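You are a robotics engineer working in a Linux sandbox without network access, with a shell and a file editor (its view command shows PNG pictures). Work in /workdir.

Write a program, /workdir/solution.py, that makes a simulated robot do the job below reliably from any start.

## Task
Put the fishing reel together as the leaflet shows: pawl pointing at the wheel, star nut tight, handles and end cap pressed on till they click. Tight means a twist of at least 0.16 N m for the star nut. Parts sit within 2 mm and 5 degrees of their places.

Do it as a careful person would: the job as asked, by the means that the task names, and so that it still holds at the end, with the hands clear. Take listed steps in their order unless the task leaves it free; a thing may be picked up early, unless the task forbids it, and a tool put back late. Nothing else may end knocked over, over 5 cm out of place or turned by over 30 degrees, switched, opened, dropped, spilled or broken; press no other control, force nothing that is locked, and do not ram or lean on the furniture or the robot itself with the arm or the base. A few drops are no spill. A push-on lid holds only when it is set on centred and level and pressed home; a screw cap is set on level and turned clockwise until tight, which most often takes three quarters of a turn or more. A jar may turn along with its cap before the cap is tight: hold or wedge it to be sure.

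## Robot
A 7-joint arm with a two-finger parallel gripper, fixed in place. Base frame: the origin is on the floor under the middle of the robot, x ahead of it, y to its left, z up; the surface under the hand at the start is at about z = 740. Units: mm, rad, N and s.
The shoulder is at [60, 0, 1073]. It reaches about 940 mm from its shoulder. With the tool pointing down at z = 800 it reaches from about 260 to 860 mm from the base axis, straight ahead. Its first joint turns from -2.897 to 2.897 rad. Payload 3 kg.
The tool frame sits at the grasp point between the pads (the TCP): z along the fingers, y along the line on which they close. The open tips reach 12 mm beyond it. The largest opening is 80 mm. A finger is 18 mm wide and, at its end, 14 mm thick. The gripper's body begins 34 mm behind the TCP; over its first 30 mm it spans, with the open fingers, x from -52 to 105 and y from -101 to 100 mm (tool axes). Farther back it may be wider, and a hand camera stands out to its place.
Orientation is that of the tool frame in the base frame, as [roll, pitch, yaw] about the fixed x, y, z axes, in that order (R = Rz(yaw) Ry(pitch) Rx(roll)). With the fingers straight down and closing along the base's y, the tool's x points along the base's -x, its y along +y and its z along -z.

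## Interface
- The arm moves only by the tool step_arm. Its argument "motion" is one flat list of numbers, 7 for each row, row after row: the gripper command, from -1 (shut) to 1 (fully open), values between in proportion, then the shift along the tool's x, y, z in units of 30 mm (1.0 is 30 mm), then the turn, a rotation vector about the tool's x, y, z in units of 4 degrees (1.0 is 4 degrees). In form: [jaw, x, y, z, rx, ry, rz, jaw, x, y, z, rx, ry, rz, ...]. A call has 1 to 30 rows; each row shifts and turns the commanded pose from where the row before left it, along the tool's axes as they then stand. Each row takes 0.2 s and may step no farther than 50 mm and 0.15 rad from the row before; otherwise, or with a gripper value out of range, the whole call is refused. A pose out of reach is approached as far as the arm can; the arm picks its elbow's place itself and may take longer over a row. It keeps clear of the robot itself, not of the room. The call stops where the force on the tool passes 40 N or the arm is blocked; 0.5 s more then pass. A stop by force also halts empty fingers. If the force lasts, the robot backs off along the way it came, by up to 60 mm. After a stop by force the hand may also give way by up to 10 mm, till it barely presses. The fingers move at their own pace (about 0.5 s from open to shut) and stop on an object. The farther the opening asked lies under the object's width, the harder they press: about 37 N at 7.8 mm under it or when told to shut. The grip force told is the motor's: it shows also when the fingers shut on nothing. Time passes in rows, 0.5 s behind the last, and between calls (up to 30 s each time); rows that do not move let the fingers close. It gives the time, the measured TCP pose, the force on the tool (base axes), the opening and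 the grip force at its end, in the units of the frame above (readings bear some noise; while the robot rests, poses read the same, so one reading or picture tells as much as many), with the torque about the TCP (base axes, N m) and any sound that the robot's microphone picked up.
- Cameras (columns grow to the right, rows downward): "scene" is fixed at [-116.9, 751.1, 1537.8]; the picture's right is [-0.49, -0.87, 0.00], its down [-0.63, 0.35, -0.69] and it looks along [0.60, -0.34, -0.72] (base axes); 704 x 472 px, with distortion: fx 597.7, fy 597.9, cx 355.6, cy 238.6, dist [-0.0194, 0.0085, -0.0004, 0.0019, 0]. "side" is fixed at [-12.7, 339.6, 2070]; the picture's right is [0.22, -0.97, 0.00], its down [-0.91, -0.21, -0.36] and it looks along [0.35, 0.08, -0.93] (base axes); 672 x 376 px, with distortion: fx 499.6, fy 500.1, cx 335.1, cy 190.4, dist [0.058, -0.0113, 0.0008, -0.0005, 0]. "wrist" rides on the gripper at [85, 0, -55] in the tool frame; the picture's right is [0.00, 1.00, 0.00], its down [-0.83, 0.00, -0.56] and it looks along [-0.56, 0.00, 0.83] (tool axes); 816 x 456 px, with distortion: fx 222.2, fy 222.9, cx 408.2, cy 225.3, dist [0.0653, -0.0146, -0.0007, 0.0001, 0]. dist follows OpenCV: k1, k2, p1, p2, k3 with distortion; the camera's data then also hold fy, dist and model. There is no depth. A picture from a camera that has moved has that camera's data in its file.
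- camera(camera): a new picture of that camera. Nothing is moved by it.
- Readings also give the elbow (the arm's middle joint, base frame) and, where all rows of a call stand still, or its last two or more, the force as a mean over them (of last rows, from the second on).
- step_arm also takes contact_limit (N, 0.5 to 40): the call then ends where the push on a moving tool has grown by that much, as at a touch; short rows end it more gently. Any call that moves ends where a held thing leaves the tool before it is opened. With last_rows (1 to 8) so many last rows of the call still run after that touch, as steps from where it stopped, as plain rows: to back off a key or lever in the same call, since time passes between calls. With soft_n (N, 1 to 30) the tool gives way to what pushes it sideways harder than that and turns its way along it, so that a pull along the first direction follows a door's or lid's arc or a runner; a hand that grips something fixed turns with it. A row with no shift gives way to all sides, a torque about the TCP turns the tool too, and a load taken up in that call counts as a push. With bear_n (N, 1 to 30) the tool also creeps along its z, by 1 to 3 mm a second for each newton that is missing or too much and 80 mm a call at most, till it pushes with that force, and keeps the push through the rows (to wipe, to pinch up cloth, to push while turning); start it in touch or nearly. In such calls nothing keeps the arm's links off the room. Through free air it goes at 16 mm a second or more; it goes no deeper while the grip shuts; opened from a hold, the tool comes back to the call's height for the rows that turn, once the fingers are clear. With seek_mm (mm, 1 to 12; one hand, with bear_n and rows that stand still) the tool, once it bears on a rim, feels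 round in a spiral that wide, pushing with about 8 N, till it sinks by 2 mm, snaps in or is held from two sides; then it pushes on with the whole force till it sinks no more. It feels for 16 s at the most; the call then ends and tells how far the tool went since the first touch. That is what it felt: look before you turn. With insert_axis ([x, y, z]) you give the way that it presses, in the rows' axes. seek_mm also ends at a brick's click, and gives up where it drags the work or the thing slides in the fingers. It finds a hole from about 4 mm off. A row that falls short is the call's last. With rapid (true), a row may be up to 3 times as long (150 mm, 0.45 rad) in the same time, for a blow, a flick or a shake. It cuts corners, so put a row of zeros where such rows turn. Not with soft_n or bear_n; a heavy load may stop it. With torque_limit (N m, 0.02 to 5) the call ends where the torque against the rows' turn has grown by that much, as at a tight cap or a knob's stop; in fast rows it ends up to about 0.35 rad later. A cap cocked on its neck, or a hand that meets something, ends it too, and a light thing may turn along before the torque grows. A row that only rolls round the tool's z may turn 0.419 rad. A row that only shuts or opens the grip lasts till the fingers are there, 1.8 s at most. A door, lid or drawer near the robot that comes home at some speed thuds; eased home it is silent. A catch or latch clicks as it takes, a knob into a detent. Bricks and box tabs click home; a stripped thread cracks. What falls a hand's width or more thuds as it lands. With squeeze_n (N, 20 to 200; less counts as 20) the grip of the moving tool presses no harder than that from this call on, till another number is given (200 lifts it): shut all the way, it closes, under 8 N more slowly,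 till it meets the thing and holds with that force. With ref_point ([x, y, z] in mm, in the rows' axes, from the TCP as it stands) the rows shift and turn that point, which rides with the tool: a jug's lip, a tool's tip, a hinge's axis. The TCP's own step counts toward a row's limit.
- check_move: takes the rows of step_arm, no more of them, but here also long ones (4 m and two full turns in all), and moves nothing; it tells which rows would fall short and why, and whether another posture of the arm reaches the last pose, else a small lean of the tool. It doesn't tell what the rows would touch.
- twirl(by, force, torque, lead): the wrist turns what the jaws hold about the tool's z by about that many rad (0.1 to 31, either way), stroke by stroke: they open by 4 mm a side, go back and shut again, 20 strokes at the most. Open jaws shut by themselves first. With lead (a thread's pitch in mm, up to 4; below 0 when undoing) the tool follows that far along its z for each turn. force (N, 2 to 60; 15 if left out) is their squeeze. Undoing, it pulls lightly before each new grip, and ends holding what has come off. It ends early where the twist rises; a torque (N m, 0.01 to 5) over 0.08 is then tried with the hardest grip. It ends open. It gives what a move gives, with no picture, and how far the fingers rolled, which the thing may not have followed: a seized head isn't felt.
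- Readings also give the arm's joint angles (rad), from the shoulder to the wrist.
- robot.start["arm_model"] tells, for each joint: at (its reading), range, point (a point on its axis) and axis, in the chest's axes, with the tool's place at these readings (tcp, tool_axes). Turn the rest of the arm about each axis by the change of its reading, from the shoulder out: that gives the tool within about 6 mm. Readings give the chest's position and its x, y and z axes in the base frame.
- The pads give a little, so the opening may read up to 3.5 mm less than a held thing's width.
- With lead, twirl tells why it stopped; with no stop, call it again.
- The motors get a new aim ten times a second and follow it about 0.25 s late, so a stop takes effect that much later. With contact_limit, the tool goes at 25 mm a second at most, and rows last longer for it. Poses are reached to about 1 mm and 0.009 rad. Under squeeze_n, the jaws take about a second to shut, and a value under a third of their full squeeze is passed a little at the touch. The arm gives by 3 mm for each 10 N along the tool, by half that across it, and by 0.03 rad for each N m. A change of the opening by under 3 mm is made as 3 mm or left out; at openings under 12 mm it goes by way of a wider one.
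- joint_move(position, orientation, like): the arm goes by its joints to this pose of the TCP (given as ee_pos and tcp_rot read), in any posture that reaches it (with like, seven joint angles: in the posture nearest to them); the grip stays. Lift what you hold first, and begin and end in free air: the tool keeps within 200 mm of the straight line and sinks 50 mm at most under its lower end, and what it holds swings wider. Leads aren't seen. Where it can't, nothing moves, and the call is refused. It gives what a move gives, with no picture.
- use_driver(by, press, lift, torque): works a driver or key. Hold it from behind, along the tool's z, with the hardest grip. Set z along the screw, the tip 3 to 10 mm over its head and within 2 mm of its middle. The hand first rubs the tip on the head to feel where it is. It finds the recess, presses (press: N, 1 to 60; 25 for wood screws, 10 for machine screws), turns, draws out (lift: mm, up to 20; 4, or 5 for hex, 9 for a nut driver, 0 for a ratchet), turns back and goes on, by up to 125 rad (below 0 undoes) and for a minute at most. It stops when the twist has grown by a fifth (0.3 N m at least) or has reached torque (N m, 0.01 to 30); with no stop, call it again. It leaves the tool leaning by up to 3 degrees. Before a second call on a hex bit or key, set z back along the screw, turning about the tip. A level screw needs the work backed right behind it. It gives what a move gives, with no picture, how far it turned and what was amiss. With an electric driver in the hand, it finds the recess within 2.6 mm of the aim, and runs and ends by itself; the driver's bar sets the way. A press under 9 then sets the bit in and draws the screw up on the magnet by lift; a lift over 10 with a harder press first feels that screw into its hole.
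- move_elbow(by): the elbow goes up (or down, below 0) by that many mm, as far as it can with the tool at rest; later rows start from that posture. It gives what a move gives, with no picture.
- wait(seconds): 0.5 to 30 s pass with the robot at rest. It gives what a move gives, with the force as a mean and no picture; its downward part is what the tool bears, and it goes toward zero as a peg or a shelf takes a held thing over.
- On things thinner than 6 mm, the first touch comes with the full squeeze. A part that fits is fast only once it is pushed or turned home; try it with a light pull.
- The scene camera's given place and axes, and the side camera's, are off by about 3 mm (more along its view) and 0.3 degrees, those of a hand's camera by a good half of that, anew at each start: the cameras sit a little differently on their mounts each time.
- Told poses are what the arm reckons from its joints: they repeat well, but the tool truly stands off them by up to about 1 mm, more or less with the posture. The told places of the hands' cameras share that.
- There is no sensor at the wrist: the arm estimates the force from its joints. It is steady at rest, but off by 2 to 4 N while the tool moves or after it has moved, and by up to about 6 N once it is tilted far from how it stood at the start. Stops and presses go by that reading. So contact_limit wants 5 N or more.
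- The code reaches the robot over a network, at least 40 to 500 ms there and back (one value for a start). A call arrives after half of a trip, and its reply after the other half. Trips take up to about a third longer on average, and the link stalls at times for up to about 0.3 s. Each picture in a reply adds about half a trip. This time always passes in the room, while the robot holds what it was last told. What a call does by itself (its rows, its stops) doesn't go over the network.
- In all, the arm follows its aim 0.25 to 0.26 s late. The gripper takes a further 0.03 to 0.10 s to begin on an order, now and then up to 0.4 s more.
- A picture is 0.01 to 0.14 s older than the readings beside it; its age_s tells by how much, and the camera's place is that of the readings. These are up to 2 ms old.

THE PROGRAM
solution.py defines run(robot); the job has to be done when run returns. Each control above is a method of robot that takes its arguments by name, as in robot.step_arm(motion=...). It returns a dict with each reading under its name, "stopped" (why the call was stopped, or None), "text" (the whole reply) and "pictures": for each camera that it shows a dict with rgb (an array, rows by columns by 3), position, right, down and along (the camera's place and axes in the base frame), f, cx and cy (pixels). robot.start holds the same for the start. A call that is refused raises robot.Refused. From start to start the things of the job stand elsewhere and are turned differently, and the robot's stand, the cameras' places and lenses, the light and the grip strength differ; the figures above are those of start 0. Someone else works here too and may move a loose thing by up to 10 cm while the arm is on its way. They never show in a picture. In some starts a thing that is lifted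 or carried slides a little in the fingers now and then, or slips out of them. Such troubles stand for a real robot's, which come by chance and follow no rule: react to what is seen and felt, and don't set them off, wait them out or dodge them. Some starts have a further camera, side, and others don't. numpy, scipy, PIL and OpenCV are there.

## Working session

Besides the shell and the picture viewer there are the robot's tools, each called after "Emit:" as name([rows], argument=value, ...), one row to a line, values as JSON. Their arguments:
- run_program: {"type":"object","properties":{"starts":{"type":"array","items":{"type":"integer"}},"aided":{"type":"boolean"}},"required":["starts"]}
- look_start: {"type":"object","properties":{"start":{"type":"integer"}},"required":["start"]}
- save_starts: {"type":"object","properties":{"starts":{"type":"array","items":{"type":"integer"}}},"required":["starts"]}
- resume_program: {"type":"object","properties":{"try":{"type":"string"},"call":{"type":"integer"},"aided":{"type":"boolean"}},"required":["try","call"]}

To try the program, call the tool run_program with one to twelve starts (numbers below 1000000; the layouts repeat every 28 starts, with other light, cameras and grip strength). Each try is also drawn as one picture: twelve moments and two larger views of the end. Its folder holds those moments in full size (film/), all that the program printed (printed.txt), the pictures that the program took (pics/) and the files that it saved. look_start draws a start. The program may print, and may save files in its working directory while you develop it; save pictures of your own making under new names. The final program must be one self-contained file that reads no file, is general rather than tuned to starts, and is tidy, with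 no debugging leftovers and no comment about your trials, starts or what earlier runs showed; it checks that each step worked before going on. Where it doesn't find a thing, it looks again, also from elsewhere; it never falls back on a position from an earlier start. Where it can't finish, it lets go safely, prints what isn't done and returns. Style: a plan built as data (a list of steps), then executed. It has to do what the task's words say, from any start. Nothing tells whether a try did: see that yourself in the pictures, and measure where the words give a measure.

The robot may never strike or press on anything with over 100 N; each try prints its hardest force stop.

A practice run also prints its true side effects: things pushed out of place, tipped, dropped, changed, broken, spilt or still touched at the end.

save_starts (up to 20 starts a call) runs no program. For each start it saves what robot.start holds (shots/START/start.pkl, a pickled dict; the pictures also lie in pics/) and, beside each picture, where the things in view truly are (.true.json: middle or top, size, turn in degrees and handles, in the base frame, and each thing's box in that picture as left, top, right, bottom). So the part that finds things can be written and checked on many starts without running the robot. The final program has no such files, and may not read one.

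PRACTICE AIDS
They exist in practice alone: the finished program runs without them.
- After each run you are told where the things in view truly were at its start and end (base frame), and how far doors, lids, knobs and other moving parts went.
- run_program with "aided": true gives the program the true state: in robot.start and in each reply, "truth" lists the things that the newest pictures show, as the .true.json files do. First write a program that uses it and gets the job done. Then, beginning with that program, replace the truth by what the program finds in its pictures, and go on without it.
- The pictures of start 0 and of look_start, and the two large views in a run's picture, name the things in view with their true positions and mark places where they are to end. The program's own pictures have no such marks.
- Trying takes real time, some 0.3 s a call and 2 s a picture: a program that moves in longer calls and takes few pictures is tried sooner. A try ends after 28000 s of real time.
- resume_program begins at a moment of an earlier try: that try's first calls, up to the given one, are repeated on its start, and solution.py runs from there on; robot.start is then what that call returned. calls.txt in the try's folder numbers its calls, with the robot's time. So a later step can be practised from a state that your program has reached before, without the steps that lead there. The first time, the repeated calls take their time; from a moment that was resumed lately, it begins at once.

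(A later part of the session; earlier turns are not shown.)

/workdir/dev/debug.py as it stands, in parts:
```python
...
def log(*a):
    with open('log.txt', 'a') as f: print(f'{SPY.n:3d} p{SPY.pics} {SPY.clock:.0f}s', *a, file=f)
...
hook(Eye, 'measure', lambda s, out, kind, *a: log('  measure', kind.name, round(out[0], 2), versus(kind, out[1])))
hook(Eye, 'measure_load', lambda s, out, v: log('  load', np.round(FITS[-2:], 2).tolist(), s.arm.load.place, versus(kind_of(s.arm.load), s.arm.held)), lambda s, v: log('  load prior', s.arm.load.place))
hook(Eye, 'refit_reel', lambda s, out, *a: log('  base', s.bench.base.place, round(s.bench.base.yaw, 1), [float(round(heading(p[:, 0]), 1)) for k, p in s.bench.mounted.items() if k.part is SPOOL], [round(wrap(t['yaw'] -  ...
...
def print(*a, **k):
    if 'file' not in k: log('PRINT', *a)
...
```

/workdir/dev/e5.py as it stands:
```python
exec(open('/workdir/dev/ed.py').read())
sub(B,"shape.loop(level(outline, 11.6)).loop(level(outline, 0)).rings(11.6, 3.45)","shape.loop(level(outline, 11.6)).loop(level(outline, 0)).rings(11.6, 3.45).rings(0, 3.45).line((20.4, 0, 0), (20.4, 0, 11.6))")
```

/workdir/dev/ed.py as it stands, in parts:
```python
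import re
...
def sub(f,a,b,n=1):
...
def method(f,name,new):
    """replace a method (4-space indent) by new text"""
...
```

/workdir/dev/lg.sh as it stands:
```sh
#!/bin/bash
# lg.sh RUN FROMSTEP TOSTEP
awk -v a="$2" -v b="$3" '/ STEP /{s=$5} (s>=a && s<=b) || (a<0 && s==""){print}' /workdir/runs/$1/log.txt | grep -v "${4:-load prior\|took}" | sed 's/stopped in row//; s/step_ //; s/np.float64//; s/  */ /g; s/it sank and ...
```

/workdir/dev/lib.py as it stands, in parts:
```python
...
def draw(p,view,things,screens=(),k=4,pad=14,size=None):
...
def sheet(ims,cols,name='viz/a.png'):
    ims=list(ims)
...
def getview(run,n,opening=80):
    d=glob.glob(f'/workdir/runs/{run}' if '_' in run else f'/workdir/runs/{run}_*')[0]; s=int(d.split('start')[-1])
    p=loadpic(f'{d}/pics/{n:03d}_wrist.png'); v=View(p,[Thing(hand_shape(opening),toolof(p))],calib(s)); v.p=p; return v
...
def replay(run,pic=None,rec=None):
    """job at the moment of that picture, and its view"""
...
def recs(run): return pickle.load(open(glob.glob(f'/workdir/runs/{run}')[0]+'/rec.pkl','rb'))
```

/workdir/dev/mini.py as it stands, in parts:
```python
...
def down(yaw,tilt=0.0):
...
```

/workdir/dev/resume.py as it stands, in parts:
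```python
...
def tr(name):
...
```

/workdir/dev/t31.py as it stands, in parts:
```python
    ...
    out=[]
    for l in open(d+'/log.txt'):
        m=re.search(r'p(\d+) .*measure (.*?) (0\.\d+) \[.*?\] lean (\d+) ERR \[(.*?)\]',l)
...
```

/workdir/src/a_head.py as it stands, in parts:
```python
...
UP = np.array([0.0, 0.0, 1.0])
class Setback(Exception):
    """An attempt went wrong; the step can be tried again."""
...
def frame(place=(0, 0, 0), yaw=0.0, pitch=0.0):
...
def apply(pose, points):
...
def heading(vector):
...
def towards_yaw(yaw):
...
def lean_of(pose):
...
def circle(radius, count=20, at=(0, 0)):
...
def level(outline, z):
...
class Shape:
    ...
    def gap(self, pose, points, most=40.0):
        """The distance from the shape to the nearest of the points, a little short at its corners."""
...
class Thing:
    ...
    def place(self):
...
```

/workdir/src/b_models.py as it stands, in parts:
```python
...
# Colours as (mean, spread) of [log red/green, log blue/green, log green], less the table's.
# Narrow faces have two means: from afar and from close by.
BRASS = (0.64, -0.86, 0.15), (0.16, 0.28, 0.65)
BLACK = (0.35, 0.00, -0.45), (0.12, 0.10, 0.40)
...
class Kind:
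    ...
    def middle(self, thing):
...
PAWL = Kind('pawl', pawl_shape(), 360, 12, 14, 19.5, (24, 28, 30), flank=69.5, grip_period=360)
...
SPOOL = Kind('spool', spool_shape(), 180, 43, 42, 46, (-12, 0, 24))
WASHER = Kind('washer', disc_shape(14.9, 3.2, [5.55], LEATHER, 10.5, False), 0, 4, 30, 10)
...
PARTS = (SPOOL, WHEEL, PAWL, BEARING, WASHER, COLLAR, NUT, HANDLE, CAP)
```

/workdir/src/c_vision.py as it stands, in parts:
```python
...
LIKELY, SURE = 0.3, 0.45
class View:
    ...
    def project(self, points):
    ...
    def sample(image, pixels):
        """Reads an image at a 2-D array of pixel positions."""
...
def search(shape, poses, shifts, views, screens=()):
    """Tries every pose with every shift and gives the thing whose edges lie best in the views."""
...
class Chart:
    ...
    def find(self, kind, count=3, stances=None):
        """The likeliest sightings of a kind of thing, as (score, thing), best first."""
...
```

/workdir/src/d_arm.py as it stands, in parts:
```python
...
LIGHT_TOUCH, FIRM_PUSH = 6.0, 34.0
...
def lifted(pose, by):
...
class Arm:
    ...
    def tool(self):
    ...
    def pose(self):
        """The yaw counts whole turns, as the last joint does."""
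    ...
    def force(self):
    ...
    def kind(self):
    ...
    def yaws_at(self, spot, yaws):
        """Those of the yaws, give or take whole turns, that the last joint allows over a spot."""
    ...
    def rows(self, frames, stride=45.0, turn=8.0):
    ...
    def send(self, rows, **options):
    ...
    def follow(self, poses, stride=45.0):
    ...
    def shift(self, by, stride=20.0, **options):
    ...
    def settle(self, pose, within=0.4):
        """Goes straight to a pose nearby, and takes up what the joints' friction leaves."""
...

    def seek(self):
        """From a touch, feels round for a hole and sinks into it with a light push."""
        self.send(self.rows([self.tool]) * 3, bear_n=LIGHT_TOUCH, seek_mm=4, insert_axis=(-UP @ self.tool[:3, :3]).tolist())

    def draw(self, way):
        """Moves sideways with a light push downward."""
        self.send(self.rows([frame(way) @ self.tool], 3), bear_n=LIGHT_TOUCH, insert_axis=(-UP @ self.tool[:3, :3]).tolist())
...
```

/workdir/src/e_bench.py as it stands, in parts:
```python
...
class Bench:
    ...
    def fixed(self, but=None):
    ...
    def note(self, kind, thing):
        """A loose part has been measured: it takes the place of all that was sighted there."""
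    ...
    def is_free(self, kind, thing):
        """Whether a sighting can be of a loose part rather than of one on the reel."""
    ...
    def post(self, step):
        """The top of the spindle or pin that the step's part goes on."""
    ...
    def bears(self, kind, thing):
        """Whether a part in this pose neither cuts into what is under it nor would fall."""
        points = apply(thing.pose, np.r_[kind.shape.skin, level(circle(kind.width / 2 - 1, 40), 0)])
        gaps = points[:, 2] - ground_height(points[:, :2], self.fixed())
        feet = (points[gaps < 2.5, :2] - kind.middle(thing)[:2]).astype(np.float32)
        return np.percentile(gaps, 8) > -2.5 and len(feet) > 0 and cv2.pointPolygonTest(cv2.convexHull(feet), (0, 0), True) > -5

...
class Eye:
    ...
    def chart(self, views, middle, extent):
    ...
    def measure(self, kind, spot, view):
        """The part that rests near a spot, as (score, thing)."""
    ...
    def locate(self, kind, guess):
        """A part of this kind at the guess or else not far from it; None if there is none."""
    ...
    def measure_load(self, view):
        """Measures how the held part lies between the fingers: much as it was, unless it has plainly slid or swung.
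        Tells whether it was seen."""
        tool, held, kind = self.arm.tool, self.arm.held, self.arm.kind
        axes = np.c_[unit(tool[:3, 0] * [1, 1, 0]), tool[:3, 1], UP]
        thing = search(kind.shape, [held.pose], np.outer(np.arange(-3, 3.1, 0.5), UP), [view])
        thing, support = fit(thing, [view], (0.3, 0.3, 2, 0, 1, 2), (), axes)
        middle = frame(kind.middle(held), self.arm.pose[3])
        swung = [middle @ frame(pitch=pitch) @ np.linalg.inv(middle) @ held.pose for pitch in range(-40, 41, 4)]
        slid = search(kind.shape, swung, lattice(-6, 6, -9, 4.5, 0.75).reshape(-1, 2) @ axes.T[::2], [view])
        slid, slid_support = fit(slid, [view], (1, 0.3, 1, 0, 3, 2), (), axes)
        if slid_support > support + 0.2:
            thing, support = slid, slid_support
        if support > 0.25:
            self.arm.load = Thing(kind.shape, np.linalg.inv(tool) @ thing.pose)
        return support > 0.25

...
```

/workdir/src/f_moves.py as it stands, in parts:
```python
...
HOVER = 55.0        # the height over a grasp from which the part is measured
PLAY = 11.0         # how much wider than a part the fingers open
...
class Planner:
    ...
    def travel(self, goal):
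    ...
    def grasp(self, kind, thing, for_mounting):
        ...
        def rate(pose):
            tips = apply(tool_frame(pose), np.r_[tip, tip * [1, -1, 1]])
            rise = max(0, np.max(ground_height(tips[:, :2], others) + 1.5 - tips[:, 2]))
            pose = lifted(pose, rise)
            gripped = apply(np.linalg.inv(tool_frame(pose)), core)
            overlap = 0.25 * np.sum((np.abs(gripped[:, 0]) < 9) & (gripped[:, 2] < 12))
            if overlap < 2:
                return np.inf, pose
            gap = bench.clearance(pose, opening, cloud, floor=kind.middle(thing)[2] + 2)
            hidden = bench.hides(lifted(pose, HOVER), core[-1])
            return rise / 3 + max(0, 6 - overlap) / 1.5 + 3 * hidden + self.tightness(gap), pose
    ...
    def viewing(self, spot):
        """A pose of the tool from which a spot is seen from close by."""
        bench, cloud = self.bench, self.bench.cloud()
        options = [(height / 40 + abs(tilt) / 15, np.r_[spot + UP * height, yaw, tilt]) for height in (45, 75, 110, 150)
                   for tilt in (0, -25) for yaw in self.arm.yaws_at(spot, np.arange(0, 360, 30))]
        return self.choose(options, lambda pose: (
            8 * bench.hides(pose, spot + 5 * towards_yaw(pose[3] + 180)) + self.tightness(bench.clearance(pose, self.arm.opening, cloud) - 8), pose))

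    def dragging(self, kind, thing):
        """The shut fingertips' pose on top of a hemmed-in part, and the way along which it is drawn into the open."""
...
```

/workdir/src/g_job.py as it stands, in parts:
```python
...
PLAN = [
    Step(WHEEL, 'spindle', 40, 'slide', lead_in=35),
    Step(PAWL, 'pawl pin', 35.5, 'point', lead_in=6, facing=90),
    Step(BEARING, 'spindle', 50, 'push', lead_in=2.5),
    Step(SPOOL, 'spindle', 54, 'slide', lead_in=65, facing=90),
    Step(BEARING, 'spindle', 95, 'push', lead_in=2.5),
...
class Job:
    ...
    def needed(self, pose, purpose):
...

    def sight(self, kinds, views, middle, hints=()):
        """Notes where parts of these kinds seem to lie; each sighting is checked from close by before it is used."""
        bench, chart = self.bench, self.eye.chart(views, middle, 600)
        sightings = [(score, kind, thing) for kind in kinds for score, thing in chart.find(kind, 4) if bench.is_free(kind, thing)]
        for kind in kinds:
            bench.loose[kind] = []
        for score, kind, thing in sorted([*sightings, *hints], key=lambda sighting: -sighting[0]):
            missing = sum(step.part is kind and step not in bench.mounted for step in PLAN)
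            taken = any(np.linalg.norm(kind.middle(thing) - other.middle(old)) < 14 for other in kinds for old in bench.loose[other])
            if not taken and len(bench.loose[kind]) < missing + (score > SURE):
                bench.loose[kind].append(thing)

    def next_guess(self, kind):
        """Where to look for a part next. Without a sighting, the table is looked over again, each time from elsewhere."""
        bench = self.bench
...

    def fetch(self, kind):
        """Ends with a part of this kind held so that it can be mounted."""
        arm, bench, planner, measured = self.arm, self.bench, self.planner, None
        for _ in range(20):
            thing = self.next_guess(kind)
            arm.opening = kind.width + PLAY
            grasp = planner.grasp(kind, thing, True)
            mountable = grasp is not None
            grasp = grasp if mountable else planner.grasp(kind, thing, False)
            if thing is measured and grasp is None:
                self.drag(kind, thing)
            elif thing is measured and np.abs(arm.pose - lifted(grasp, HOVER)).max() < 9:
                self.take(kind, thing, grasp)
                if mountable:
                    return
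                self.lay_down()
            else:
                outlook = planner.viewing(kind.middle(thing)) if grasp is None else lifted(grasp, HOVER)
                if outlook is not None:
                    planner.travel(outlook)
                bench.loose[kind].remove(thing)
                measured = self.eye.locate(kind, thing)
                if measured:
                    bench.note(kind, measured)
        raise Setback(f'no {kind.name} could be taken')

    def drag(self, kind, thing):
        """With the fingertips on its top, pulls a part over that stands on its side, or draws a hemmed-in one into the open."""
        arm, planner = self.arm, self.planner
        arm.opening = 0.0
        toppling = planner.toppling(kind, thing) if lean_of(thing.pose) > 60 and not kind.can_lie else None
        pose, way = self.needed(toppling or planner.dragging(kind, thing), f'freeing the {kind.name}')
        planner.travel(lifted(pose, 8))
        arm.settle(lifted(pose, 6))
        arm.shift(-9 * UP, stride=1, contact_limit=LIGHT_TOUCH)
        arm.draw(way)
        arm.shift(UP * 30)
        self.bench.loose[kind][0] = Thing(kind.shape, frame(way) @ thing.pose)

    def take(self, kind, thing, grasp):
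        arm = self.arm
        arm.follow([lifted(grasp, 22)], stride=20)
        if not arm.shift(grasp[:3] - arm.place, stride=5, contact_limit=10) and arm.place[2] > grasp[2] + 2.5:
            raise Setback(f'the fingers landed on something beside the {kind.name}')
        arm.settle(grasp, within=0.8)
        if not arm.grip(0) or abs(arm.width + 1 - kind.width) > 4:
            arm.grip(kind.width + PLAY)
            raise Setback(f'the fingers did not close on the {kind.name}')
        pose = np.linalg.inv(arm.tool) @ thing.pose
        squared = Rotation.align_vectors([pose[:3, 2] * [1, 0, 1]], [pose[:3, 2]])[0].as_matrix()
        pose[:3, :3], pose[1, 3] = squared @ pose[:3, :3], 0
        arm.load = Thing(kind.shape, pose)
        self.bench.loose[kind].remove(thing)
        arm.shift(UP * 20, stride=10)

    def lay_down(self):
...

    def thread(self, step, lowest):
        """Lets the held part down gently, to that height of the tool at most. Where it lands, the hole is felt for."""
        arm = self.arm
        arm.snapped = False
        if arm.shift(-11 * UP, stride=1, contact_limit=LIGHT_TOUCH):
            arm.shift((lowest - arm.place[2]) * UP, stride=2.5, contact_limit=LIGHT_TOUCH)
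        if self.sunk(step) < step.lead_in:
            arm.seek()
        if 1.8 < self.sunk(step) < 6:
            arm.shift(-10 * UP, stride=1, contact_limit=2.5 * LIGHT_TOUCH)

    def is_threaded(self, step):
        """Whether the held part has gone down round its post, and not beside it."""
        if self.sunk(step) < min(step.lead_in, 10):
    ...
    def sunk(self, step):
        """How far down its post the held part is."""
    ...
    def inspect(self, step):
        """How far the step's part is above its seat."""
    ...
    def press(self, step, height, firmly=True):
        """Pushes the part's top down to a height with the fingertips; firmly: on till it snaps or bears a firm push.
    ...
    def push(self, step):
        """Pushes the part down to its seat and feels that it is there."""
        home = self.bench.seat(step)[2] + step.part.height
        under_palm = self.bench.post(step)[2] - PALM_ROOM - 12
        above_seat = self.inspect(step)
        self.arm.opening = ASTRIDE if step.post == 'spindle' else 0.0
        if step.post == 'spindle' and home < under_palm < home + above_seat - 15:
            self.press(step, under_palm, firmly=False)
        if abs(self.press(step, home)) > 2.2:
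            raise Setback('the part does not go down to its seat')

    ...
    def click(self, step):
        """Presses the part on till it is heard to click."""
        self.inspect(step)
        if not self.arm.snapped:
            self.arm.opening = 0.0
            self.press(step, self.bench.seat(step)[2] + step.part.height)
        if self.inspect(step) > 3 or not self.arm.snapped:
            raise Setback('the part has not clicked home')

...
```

View /workdir/viz/a.png

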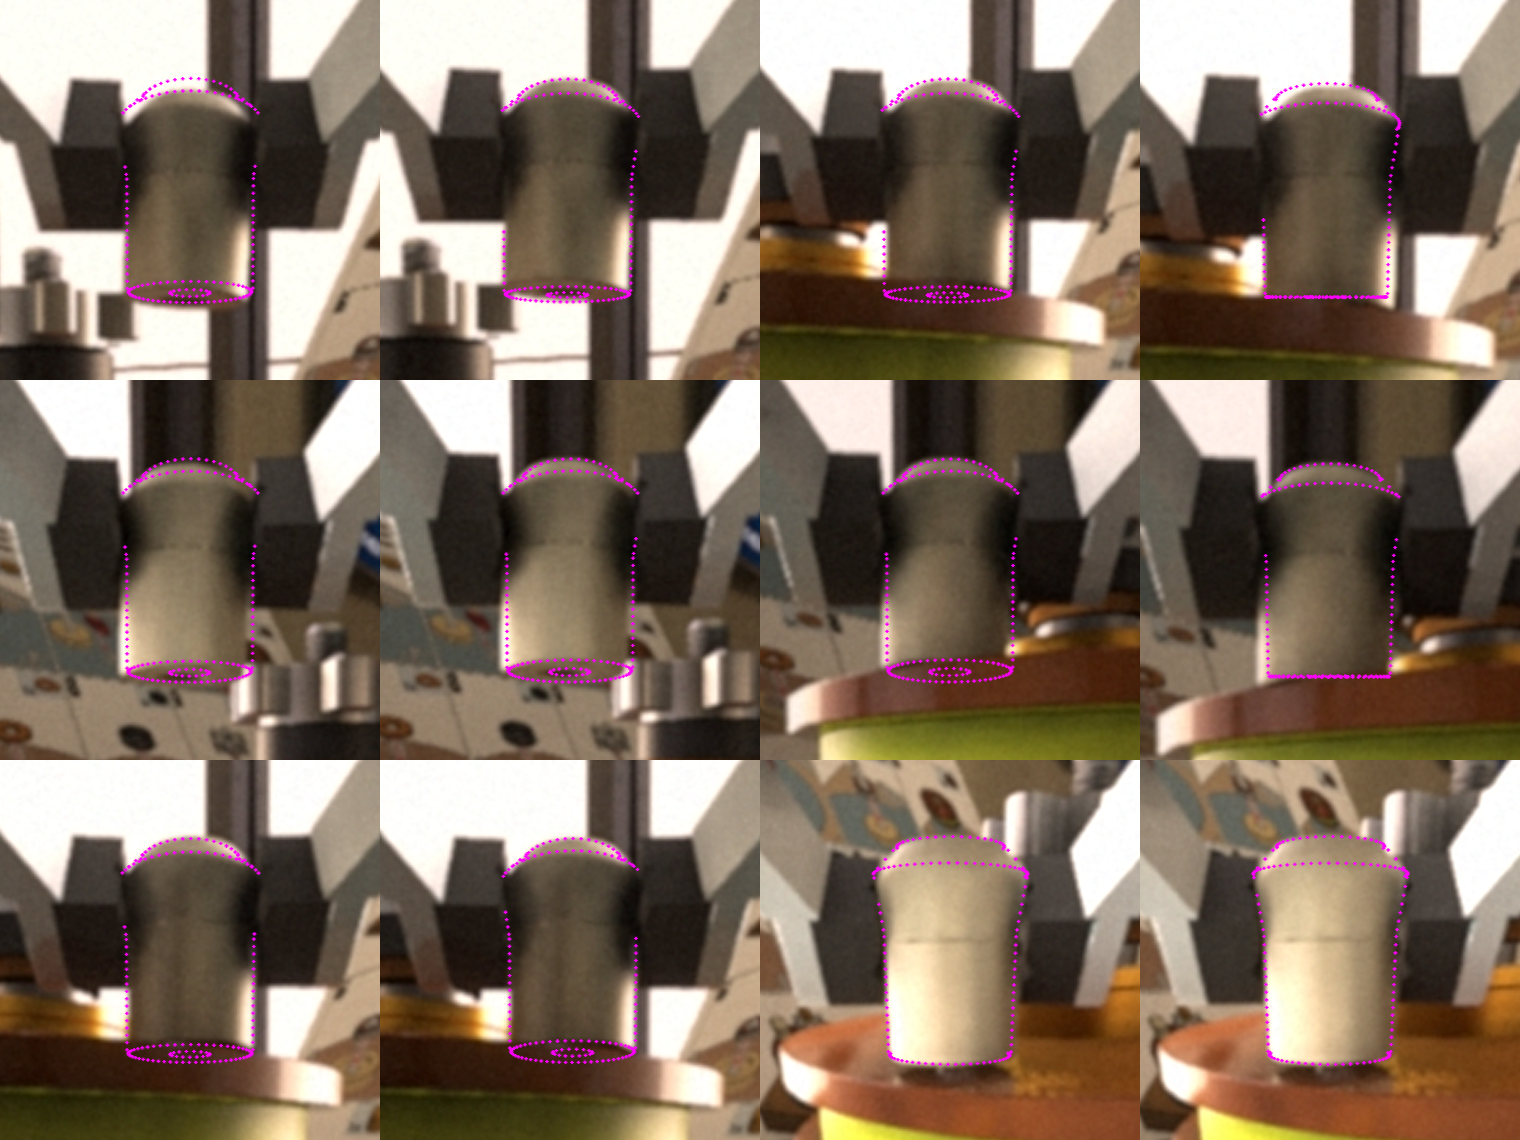

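```bash
cd /workdir && nproc && cat > dev/t32.py <<'EOF'
# batch check of measure_load / inspect against truth:  t32.py load|inspect RUNGLOB [kindfilter]
from lib import *
import re
from multiprocessing import Pool
mode=sys.argv[1]; flt=sys.argv[3] if len(sys.argv)>3 else ''
def err(kind,thing,T):
    c=apply(thing.pose,[6.5 if kind is PAWL else 0,0,{SPOOL:47}.get(kind,kind.height)/2]); T=[t for t in T if t['name'].endswith(kind.name.split()[-1])]
    if not T: return None,None
    t=min(T,key=lambda t:np.linalg.norm(t['centre']-c)); return c-t['centre'],t['tilt']
def job(d):
    out=[]; name=d.split('/')[-1]; R={r['pic']:r for r in recs(name) if r['tag']=='look'}
    pics=[int(m[1]) for l in open(d+'/log.txt') for m in [re.search(r' p(\d+) \S+ +'+('load prior' if mode=='load' else 'inspect'),l)] if m]
    for p in pics:
        j,v=replay(name,rec=R[p]); kind=j.arm.kind if mode=='load' else j.step.part
        if flt not in kind.name: continue
        if mode=='load': ok=j.eye.measure_load(v); th=j.arm.held
        else: th=j.eye.inspect(j.step,v); ok=th is not None
        if mode=='inspect':
            T=[t for t in R[p]['truth'] if t['name'].endswith(kind.name.split()[-1]) and np.hypot(*(t['centre']-j.bench.post(j.step))[:2])<(9 if kind is PAWL else 4) and t['centre'][2]>740+j.step.seat]
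            if not ok:
                out.append((name,p,kind.name,'MISSED' if T else 'rightly none',99 if T else 0,round(j.arm.pose[4]))); continue
            if not T: out.append((name,p,kind.name,'FALSE',99,round(j.arm.pose[4]))); continue
        e,tilt=err(kind,th,R[p]['truth'])
        if e is None: continue
        out.append((name,p,kind.name,f'{ok} {e.round(1)} lean {lean_of(th.pose):.0f}/{tilt}',np.linalg.norm(e) if ok else 99,round(j.arm.pose[4])))
    return out
with Pool(8) as P: A=sum(P.map(job,[d for g in sys.argv[2].split(',') for d in sorted(glob.glob('/workdir/runs/'+g))]),[])
for k in sorted({a[2] for a in A}): e=np.array([a[4] for a in A if a[2]==k]); print(k,len(e),'median',np.median(e).round(1),'>3:',(e>3).sum())
for a in A:
    if a[4]>3: print(a[0][-11:],a[1],a[2],a[3],'tilt',a[5])
EOF
export OMP_NUM_THREADS=1; cd dev; time python3 t32.py load '029_*'; python3 t32.py inspect '029_*'
```

```text
2
bearing 47 median 0.8 >3: 1
click wheel 22 median 0.8 >3: 0
collar 18 median 0.8 >3: 0
end cap 18 median 0.7 >3: 0
handle 45 median 1.0 >3: 7
pawl 22 median 1.6 >3: 3
spool 20 median 1.1 >3: 1
star nut 18 median 1.1 >3: 0
washer 18 median 0.9 >3: 2
029_start57 30 washer True [ 4.2  1.6 -2.2] lean 1/4 tilt 0
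029_start57 31 washer True [ 3.9  1.  -2.9] lean 0/3 tilt 1
029_start58 24 spool True [ 1.  -0.5  2.8] lean 0/0 tilt 12
029_start58 32 bearing True [ 5.7  3.2 -1.5] lean 30/35 tilt 18
029_start62 13 pawl True [ 1.6 -2.9  0.1] lean 0/0 tilt 28
029_start62 14 pawl True [ 1.3 -2.7 -0.1] lean 1/0 tilt 28
029_start69 14 pawl True [-1.7 -2.5 -0.7] lean 1/0 tilt 28
029_start70 44 handle True [4.1 4.8 3.3] lean 8/2 tilt 54
029_start70 45 handle True [5.5 4.9 1.8] lean 0/14 tilt 45
029_start70 46 handle True [4.5 5.5 2.1] lean 0/11 tilt 45
029_start70 65 handle True [ 3.3 -4.2  3.7] lean 10/2 tilt 56
029_start70 66 handle True [ 4.7 -3.8  2.5] lean 0/10 tilt 45
029_start70 67 handle True [ 4.3 -2.9  0.6] lean 0/6 tilt 45
029_start70 68 handle True [ 4.4 -2.6  1.2] lean 0/5 tilt 45
bearing 34 median 1.2 >3: 3
click wheel 11 median 0.7 >3: 0
collar 9 median 1.1 >3: 0
end cap 18 median 1.1 >3: 0
handle 51 median 1.2 >3: 12
pawl 16 median 1.0 >3: 1
spool 11 median 0.9 >3: 0
star nut 18 median 1.2 >3: 0
washer 11 median 1.0 >3: 0
029_start57 46 handle True [-2.1 -0.8  2.2] lean 3/1 tilt 0
029_start58 33 bearing True [ 2.1 -0.5 -4.7] lean 0/42 tilt 0
029_start58 34 bearing True [ 2.1 -0.5 -4.8] lean 0/42 tilt 0
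029_start58 41 bearing True [-0.9 -1.   2.7] lean 1/0 tilt 0
029_start59 56 handle True [-2.7 -0.6  2. ] lean 2/1 tilt 0
029_start62 15 pawl FALSE tilt 28
029_start62 47 handle MISSED tilt 58
029_start65 54 handle FALSE tilt 0
029_start66 52 handle True [-0.5 -2.4  2.1] lean 3/0 tilt 0
029_start70 55 handle MISSED tilt 54
029_start74 47 handle MISSED tilt 54
029_start75 59 handle MISSED tilt 55
029_start75 61 handle True [-2.6 -2.2  3.9] lean 1/0 tilt 0
029_start75 62 handle FALSE tilt 0
029_start75 63 handle FALSE tilt 0
029_start75 64 handle FALSE tilt 0
real	0m23.509s
user	0m39.873s
sys	0m0.887s
```

```bash
cd /workdir && python3 - <<'EOF'
exec(open('dev/ed.py').read())
sub(E,"""        tool, held, kind = self.arm.tool, self.arm.held, self.arm.kind
""","""        tool, held, kind, screens = self.arm.tool, self.arm.held, self.arm.kind, self.bench.fixed()
""")
sub(E,"np.outer(np.arange(-3, 3.1, 0.5), UP), [view])","np.outer(np.arange(-3, 3.1, 0.5), UP), [view], screens)")
sub(E,"(0.3, 0.3, 2, 0, 1, 2), (), axes)","(0.3, 0.3, 2, 0, 1, 2), screens, axes)")
sub(E,"@ axes.T[::2], [view])","@ axes.T[::2], [view], screens)")
sub(E,"(1, 0.3, 1, 0, 3, 2), (), axes)","(1, 0.3, 1, 0, 3, 2), screens, axes)")
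EOF
export OMP_NUM_THREADS=1; cd dev; sed -i 's/Pool(8)/Pool(2)/' t32.py; python3 t32.py load '029_*'
cd /workdir; cat > dev/x4.py <<'EOF'
def experiment(j):
    arm,b,pl=j.arm,j.bench,j.planner
    for back,sq in TRIALS:
        t=tr('washer')[0]; p=np.r_[t[0][:2],754.5,75,0]; arm.opening=41
        arm.follow([lifted(p,12)]); arm.settle(lifted(p,3),within=.8)
        f0=arm.force[2]; arm.shift(-7*UP,stride=1,contact_limit=6); z=arm.place[2]; f1=arm.force[2]
        if back: arm.shift(UP*back)
        z2=arm.place[2]; arm.opening=0
        ok=arm.send(arm.rows([arm.tool]),**({'squeeze_n':sq} if sq else {})); w=arm.width; f2=arm.force
        arm.shift(UP*20,stride=10); arm.shift(UP*60); arm.shift(-UP*60); t2=tr('washer'); w2=arm.width
        print(back,sq,'touch',z,round(f1-f0,1),'backed',z2,ok,w,f2,'lifted',w2,t2)
        arm.shift(-19*UP,stride=5); arm.opening=41; arm.send(arm.rows([arm.tool]),squeeze_n=200); arm.shift(UP*20)
TRIALS=[(0,0),(0.5,0),(1,0),(0.5,25),(1.5,0)]
EOF
python3 dev/resume.py 029_start58 62 dev/x4.py
```

```text
bearing 47 median 0.8 >3: 1
click wheel 22 median 0.8 >3: 0
collar 18 median 0.8 >3: 0
end cap 18 median 0.7 >3: 0
handle 45 median 1.0 >3: 5
pawl 22 median 1.6 >3: 3
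spool 20 median 1.1 >3: 1
star nut 18 median 1.1 >3: 0
washer 18 median 0.9 >3: 2
029_start57 30 washer True [ 4.2  1.6 -2.2] lean 1/4 tilt 0
029_start57 31 washer True [ 3.9  1.  -3. ] lean 0/3 tilt 1
029_start58 24 spool True [ 1.  -0.5  2.8] lean 0/0 tilt 12
029_start58 32 bearing False [ 1.4 -0.5 -0.9] lean 0/35 tilt 18
029_start62 13 pawl True [ 1.6 -2.9  0.1] lean 0/0 tilt 28
029_start62 14 pawl True [ 1.3 -2.7 -0.1] lean 1/0 tilt 28
029_start69 14 pawl True [-1.7 -2.5 -0.7] lean 1/0 tilt 28
029_start70 45 handle True [5.5 4.9 1.8] lean 0/14 tilt 45
029_start70 46 handle True [4.5 5.5 2.1] lean 0/11 tilt 45
029_start70 66 handle True [ 4.7 -3.8  2.5] lean 0/10 tilt 45
029_start70 67 handle True [ 4.3 -2.9  0.6] lean 0/6 tilt 45
029_start70 68 handle True [ 4.3 -2.5  1.2] lean 0/5 tilt 45
call 338
```

Emit:
resume_program(try="029_start58", call=338, aided=true)

```text
start 58: the program ran to its end; ended at 649 s after 66 calls; force stops 1, the hardest at 40 N; side effects: none; picture: runs/030_start58/film.png
truly, at the start (base frame, mm): toothed click wheel middle [421.0, 534.0, 745.0], turned 89.0 degrees; ball bearing middle [424.0, 693.0, 759.0], turned -45.0 degrees; wooden spool middle [774.0, 266.0, 763.0], turned 158.0 degrees; ball bearing middle [495.0, 622.0, 759.0], turned -45.0 degrees; leather drag washer middle [459.0, 664.0, 756.0], turned -54.0 degrees; black drag collar middle [346.0, 465.0, 744.0], turned -167.0 degrees; red pawl middle [517.0, 362.0, 746.0], turned 91.0 degrees; star nut middle [296.0, 533.0, 746.0], turned -22.0 degrees; brass end cap middle [415.0, 398.0, 749.0], turned -11.0 degrees; cream handle middle [460.0, 260.0, 751.0], turned 120.0 degrees; cream handle middle [559.0, 145.0, 751.0], turned 87.0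 degrees
truly, at the end (base frame, mm): toothed click wheel middle [587.0, 474.0, 785.0], turned 69.0 degrees; ball bearing middle [587.0, 474.0, 838.0], turned -137.0 degrees; wooden spool middle [587.0, 473.0, 817.0], turned 135.0 degrees; ball bearing middle [587.0, 474.0, 794.0], turned -67.0 degrees; leather drag washer middle [196.0, 601.0, 742.0], turned 7.0 degrees; black drag collar middle [346.0, 465.0, 744.0], turned -167.0 degrees; red pawl middle [612.0, 449.0, 782.0], turned -46.0 degrees; star nut middle [296.0, 533.0, 746.0], turned -22.0 degrees; brass end cap middle [415.0, 398.0, 749.0], turned -11.0 degrees; cream handle middle [469.0, 243.0, 751.0], turned -72.0 degrees; cream handle middle [559.0, 145.0, 751.0], turned 87.0 degrees
0 0 touch 751.0 1.1 backed 751.0 True 28.5 [ 0.6 -1.4  3.5] lifted 28.5 [([199.0, 600.0, 762.0], -8.0, 0)]
0.5 0 touch 751.1 0.6 backed 751.1 True 28.5 [ 0.4 -0.4  1.2] lifted 28.5 [([198.0, 601.0, 763.0], -8.0, 0)]
1 0 touch 750.9 1.2 backed 750.9 True 28.6 [0.7 0.6 2.3] lifted 28.4 [([198.0, 601.0, 763.0], 8.0, 0)]
0.5 25 touch 750.9 0.7 backed 750.9 True 28.5 [ 1.1 -0.2  1.6] lifted 28.5 [([197.0, 601.0, 762.0], 7.0, 0)]
1.5 0 touch 750.8 1.4 backed 751.9 True 28.4 [-0.1  0.7  1. ] lifted 28.3 [([196.0, 602.0, 762.0], 7.0, 0)]
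clock 648.4 real 62 cpu 1
```

```bash
cd /workdir && grep -n "40 N" runs/030_start58/log.txt | cut -c1-150; cd dev && cat > t33.py <<'EOF'
from lib import *
run=sys.argv[1]; R=[r for r in recs(run) if r['tag']=='look']; js,_=replay(run,rec=[r for r in R if r['step']==0][0])
V=[replay(run,rec=r)[1] for r in R if r['step'] is None]
print(len(V)); V=V[1:]
ch=js.eye.chart(V,700*towards_yaw(heading(js.bench.base.place)),600)
for k in PARTS: print(k.name,[(round(s,2),t.place[:2].round().tolist()) for s,t in ch.find(k,4)])
sheet([cv2.resize(v.p['rgb'],(612,342)) for v in V],2)
EOF
python3 t33.py 029_start71
```

```text
6
spool [(np.float64(0.6), [823.0, -420.0]), (np.float64(0.15), [761.0, -393.0]), (np.float64(0.14), [749.0, -423.0]), (np.float64(0.12), [732.0, 107.0])]
click wheel [(np.float64(0.43), [670.0, 73.0]), (np.float64(0.26), [840.0, -429.0]), (np.float64(0.23), [737.0, 138.0]), (np.float64(0.17), [532.0, -165.0])]
pawl [(np.float64(0.74), [586.0, 76.0])]
bearing [(np.float64(0.36), [741.0, 89.0]), (np.float64(0.34), [741.0, 190.0]), (np.float64(0.33), [587.0, 76.0]), (np.float64(0.12), [900.0, -437.0])]
washer [(np.float64(0.6), [741.0, 139.0]), (np.float64(0.27), [631.0, -152.0]), (np.float64(0.24), [725.0, 203.0]), (np.float64(0.2), [631.0, -133.0])]
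collar [(np.float64(0.67), [557.0, -76.0]), (np.float64(0.2), [586.0, 67.0]), (np.float64(0.19), [476.0, 154.0]), (np.float64(0.16), [693.0, 102.0])]
star nut [(np.float64(0.79), [476.0, 154.0]), (np.float64(0.24), [478.0, -125.0]), (np.float64(0.23), [1008.0, -124.0]), (np.float64(0.22), [628.0, -377.0])]
handle [(np.float64(0.75), [460.0, -124.0]), (np.float64(0.71), [629.0, -386.0]), (np.float64(0.49), [869.0, 247.0]), (np.float64(0.47), [1065.0, 297.0])]
end cap [(np.float64(0.64), [539.0, -172.0]), (np.float64(0.5), [671.0, 68.0]), (np.float64(0.34), [816.0, -358.0]), (np.float64(0.28), [815.0, -358.0])]
```

View /workdir/viz/a.png

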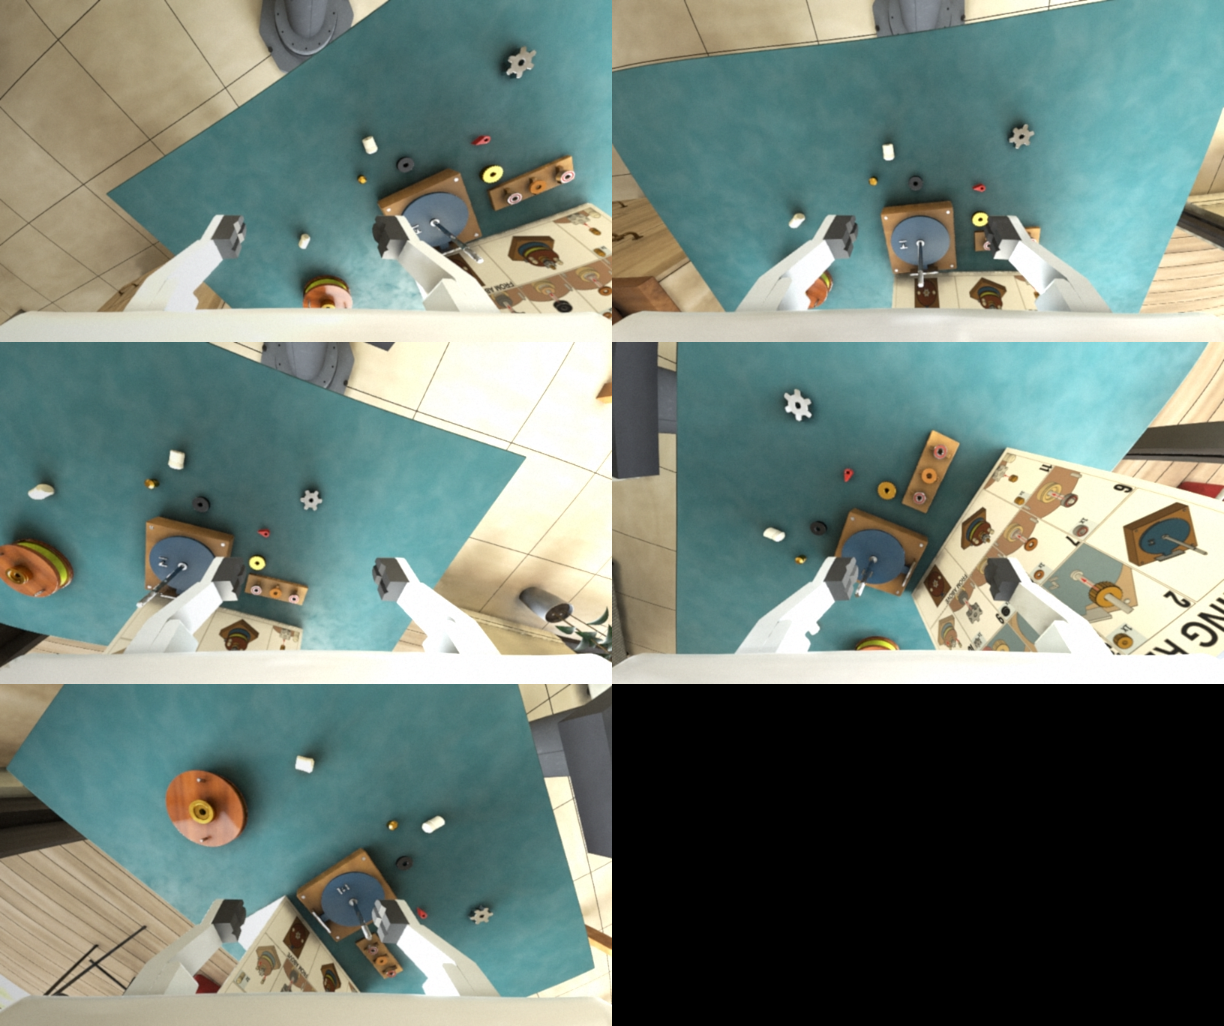

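```bash
cd /workdir && W=170 dev/lg.sh 029_start57 5 5 | head -24; cd dev; cat > t34.py <<'EOF'
from lib import *
R=[r for r in recs('029_start71') if r['tag']=='look' and r['step'] is None]
for r in R[1:5]:
    v=replay('029_start71',rec=r)[1]; P=level(circle(12,8,(670,74)),750); print((v.sample(v.tones,v.project(P[None]))-v.table_tone).mean((0,1)))
ims=[]
for p in (27,28,29):
    j,v=replay('029_start57',p); s,t=j.eye.measure(WASHER,np.array([706,441,757.]),v); print(s,t.place,lean_of(t.pose))
    ims+= [draw(v.p,v,[t],[],size=400,pad=30),draw(v.p,v,[Thing(WASHER.shape,frame((706,441,755)))],[],size=400,pad=30)]
sheet(ims,4)
EOF
python3 t34.py
```

```text
155 p27 244s STEP 5 washer on the spindle
156 p27 244s plan grasp [706.6 440.5 764.9 30. 20. ] (True,)
158 p28 248s measure washer 0.0 None
158 p28 248s measure washer 0.71 [712.4 444.6 750.6] lean 4 ERR [ 6.4 3.6 -6.4] tilt 0
158 p28 248s measure washer 0.68 [712.4 444.6 750.6] lean 4 ERR [ 6.4 3.6 -6.4] tilt 0
159 p28 248s plan grasp [711.9 444.3 761.8 35.6 4.3] (True,)
161 p29 255s measure washer 0.72 [709.9 443.2 750.9] lean 5 ERR [ 3.9 2.2 -6.1] tilt 0
162 p29 255s plan grasp [709.1 443.2 761.8 39.5 4.3] (True,)
167 p29 262s plan mounting [649.5 220.2 855.6 20. -0.3] 
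169 p30 266s load [0.55, 0.64] [ 0.3 -0.1 8.6] [648.2 219.6 907.8] lean 1 ERR [ 4.2 1.6 -2.2] tilt 4
169 p30 266s base [649.3 219.9 740. ] -0.1 [90.4] [90]
172 p30 271s [649.9 220.1 886. ] F [ 0.9 -0.5 -0.2] w 28.4 12: TOUCH 
172 p30 271s seek from [ 0.4 0. -2.6]
173 p30 279s [654. 221.3 850.1] F [ 1.8 -1.1 0.8] w 28.2 3: SANK 
174 p31 279s load [0.32, 0.4] [ 0.3 -0.2 9. ] [653.9 221. 843.1] lean 0 ERR [ 3.9 1. -2.9] tilt 3
174 p31 279s release [ 4.6 1. -38.9]
177 p32 282s base [649.3 220. 740. ] -0.1 [88.8] [90]
177 p32 282s inspect 0.69 -0.3 [649.3 219.9 844.7] lean 0 ERR [-0.7 -0.1 0.7] tilt 0
[ 0.4  -0.49  0.87]
[ 0.4  -0.55  0.87]
[ 0.4  -0.52  0.87]
[ 0.71 -1.03  0.24]Traceback (most recent call last):
  File "/workdir/dev/t34.py", line 7, in <module>
    j,v=replay('029_start57',p); s,t=j.eye.measure(WASHER,np.array([706,441,757.]),v); print(s,t.place,lean_of(t.pose))
                                                                                               ^^^^^^^
AttributeError: 'NoneType' object has no attribute 'place'
```

View /workdir/viz/a.png

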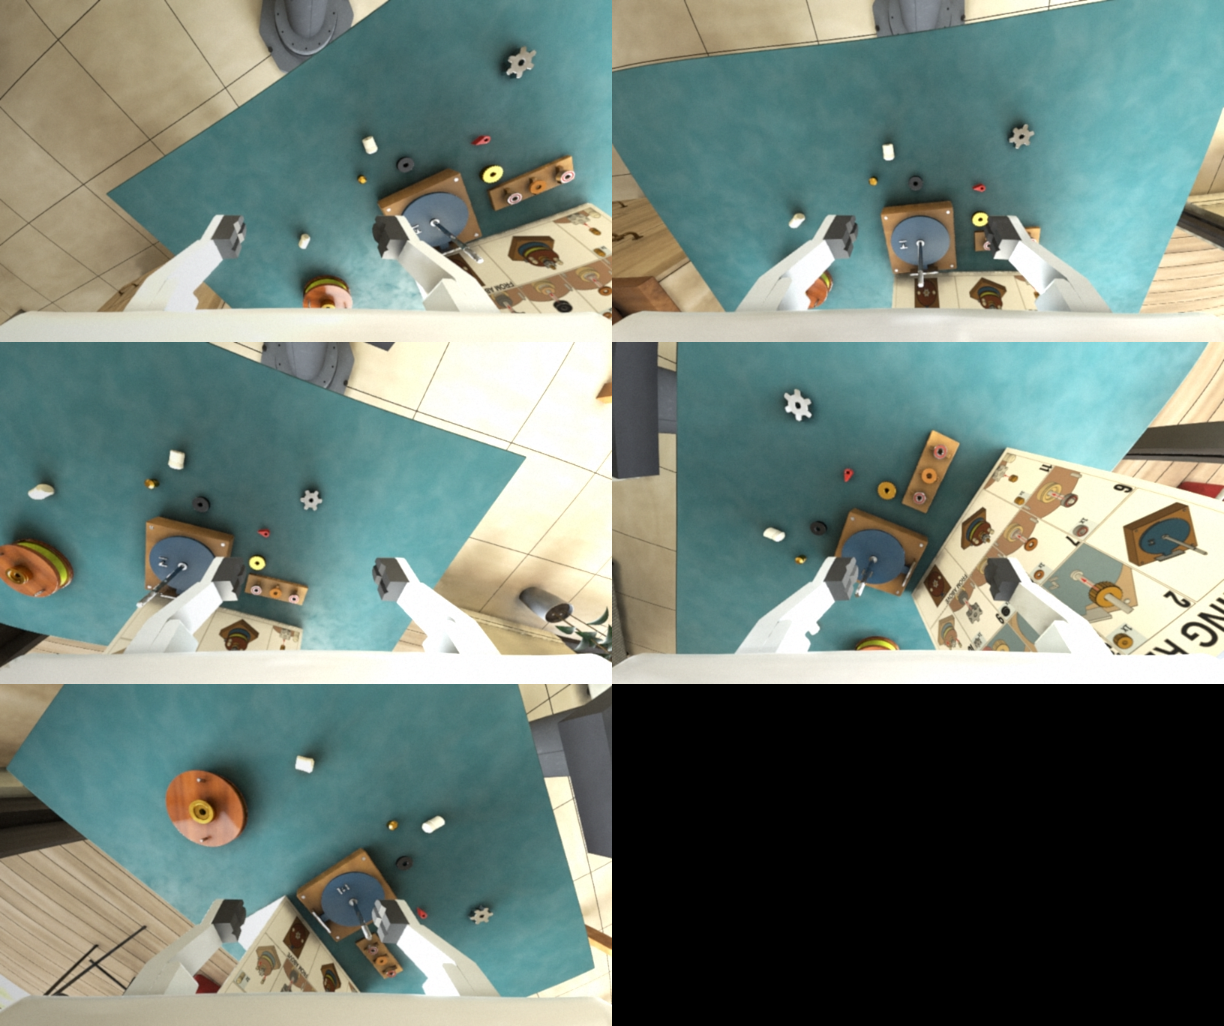

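```bash
cd /workdir && python3 - <<'EOF'
exec(open('dev/ed.py').read())
sub(B,"""# Narrow faces have two means: from afar and from close by.
BRASS = (0.64, -0.86, 0.15), (0.16, 0.28, 0.65)""","""# Some have two means: matt and gleaming, or from afar and from close by.
BRASS = [(0.64, -0.86, 0.15), (0.42, -0.58, 0.85)], (0.15, 0.26, 0.60)""")
sub(E,"""        points = apply(thing.pose, np.r_[kind.shape.skin, level(circle(kind.width / 2 - 1, 40), 0)])
""","""        foot = np.concatenate([circle(share * kind.width / 2, int(40 * share)) for share in (0.4, 0.7, 0.95)])
        points = apply(thing.pose, np.r_[kind.shape.skin, level(foot, 0)])
""")
method(G,'sight','''
    def sight(self, kinds, views, middle, hints=()):
        """Notes where parts of these kinds seem to lie: first as many as are missing, then a spare sighting of each.
        Every sighting is checked from close by before it is used."""
        bench, chart = self.bench, self.eye.chart(views, middle, 600)
        sightings = [(score, kind, thing) for kind in kinds for score, thing in chart.find(kind, 4) if bench.is_free(kind, thing)]
        for kind in kinds:
            bench.loose[kind] = []
        for spare, (score, kind, thing) in itertools.product((0, 1), sorted([*sightings, *hints], key=lambda sighting: -sighting[0])):
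            missing = sum(step.part is kind and step not in bench.mounted for step in PLAN)
            taken = any(old.shape.gap(old.pose, kind.middle(thing)[None]) < 4 for other in kinds for old in bench.loose[other])
            if not taken and len(bench.loose[kind]) < missing + spare * (score > SURE or len(kinds) == 1):
                bench.loose[kind].append(thing)
''')
method(G,'fetch','''
    def fetch(self, kind):
        """Ends with a part of this kind held so that it can be mounted."""
        arm, bench, planner, measured, looks = self.arm, self.bench, self.planner, None, 0
        for _ in range(20):
            thing = self.next_guess(kind)
            arm.opening = kind.width + PLAY
            grasp = planner.grasp(kind, thing, True)
            mountable = grasp is not None
            grasp = grasp if mountable else planner.grasp(kind, thing, False)
            if thing is measured and grasp is None:
                self.drag(kind, thing)
            elif thing is measured and (looks > 2 or np.abs(arm.pose - lifted(grasp, HOVER)).max() < 9):
                self.take(kind, thing, grasp)
                if mountable:
                    return
                self.lay_down()
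            else:
                looks = looks + 1 if thing is measured else 1
                measured = self.examine(kind, thing, planner.viewing(kind.middle(thing)) if grasp is None else lifted(grasp, HOVER))
        raise Setback(f'no {kind.name} could be taken')

    def examine(self, kind, guess, outlook):
        """Replaces a guess by the part that is seen there from the outlook, if there is one."""
        if outlook is not None:
            self.planner.travel(outlook)
        self.bench.loose[kind].remove(guess)
        thing = None if outlook is None else self.eye.locate(kind, guess)
        if thing:
            self.bench.note(kind, thing)
        return thing
''')
sub(G,"""        pose, way = self.needed(toppling or planner.dragging(kind, thing), f'freeing the {kind.name}')
""","""        plan = toppling or planner.dragging(kind, thing)
        self.bench.loose[kind].remove(thing)
        pose, way = self.needed(plan, f'freeing the {kind.name}')
        self.bench.note(kind, Thing(kind.shape, frame(way) @ thing.pose))
""")
sub(G,"""        self.bench.loose[kind][0] = Thing(kind.shape, frame(way) @ thing.pose)
""","")
sub(G,"""        arm = self.arm
        arm.follow([lifted(grasp, 22)], stride=20)
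""","""        \"\"\"Closes the fingers on a part and lifts it. For a thin one they first feel their way right down.\"\"\"
        arm = self.arm
        self.planner.travel(lifted(grasp, HOVER))
        arm.follow([lifted(grasp, 22)], stride=20)
""")
sub(G,"""        arm.settle(grasp, within=0.8)
""","""        arm.settle(grasp, within=0.8)
        if grasp[2] > apply(thing.pose, UP * kind.hold)[2] + 1.5:
            arm.shift(-5 * UP, stride=1, contact_limit=LIGHT_TOUCH)
""")
sub(F,"""            overlap = 0.25 * np.sum((np.abs(gripped[:, 0]) < 9) & (gripped[:, 2] < 12))
            if overlap < 2:""","""            overlap = 0.25 * np.sum((np.abs(gripped[:, 0]) < 9) & (gripped[:, 2] < 12 + 1.5 * (rise > 1.5)))
            if overlap < 2.75:""")
sub(F,"for tilt in (0, -25) for yaw in self.arm.yaws_at(spot, np.arange(0, 360, 30))]","for tilt in (0, -25, 25) for yaw in self.arm.yaws_at(spot, np.arange(0, 360, 30))]")
method(G,'thread','''
    def thread(self, step, lowest):
        """Lets the held part down gently, to that height of the tool at most. Where it lands, the hole is felt for.
        A part that the post stops cannot be above it, whatever was measured."""
        arm = self.arm
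        arm.snapped = False
        if arm.shift(-11 * UP, stride=1, contact_limit=LIGHT_TOUCH):
            arm.shift((lowest - arm.place[2]) * UP, stride=2.5, contact_limit=LIGHT_TOUCH)
        arm.load.pose[:3, 3] += min(self.sunk(step), 0) * UP @ arm.tool[:3, :3]
        caught = self.sunk(step) >= step.lead_in or arm.seek()
        if caught and self.sunk(step) < 6:
            arm.shift(-10 * UP, stride=1, contact_limit=2.5 * LIGHT_TOUCH)
''')
method(D,'seek','''
    def seek(self):
        """From a touch, feels round for a hole and sinks into it with a light push; tells whether it found one."""
        self.send(self.rows([self.tool]) * 3, bear_n=LIGHT_TOUCH, seek_mm=4, insert_axis=(-UP @ self.tool[:3, :3]).tolist())
        return 'sank' in (self.reading['stopped'] or '')
''')
sub(G,"""        if abs(self.press(step, home)) > 2.2:
            raise Setback('the part does not go down to its seat')""","""        short = self.press(step, home)
        if short > 2.2 or (short < -1.5 and self.inspect(step) > 2.5):
            raise Setback('the part does not go down to its seat')""")
sub(G,"if self.inspect(step) > 3 or not self.arm.snapped:","if self.inspect(step) > 6 or not self.arm.snapped:")
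EOF
grep -h "seek from" -A1 runs/029_*/log.txt | grep -v "seek from\|^--" | sed 's/.*w [0-9.]* //' | cut -c1-130 | sed 's/[0-9.]\+/N/g' | sort | uniq -c | sort -rn | head; grep -h -B1 -A1 "pressed -[2-9]" runs/029_start5*/log.txt | head -20 | cut -c1-120
```

```text
     40 stopped in row N: it sank and bears again, or is held from two sides  
      2   
      1 N pN Ns   load prior [N -N N]
```

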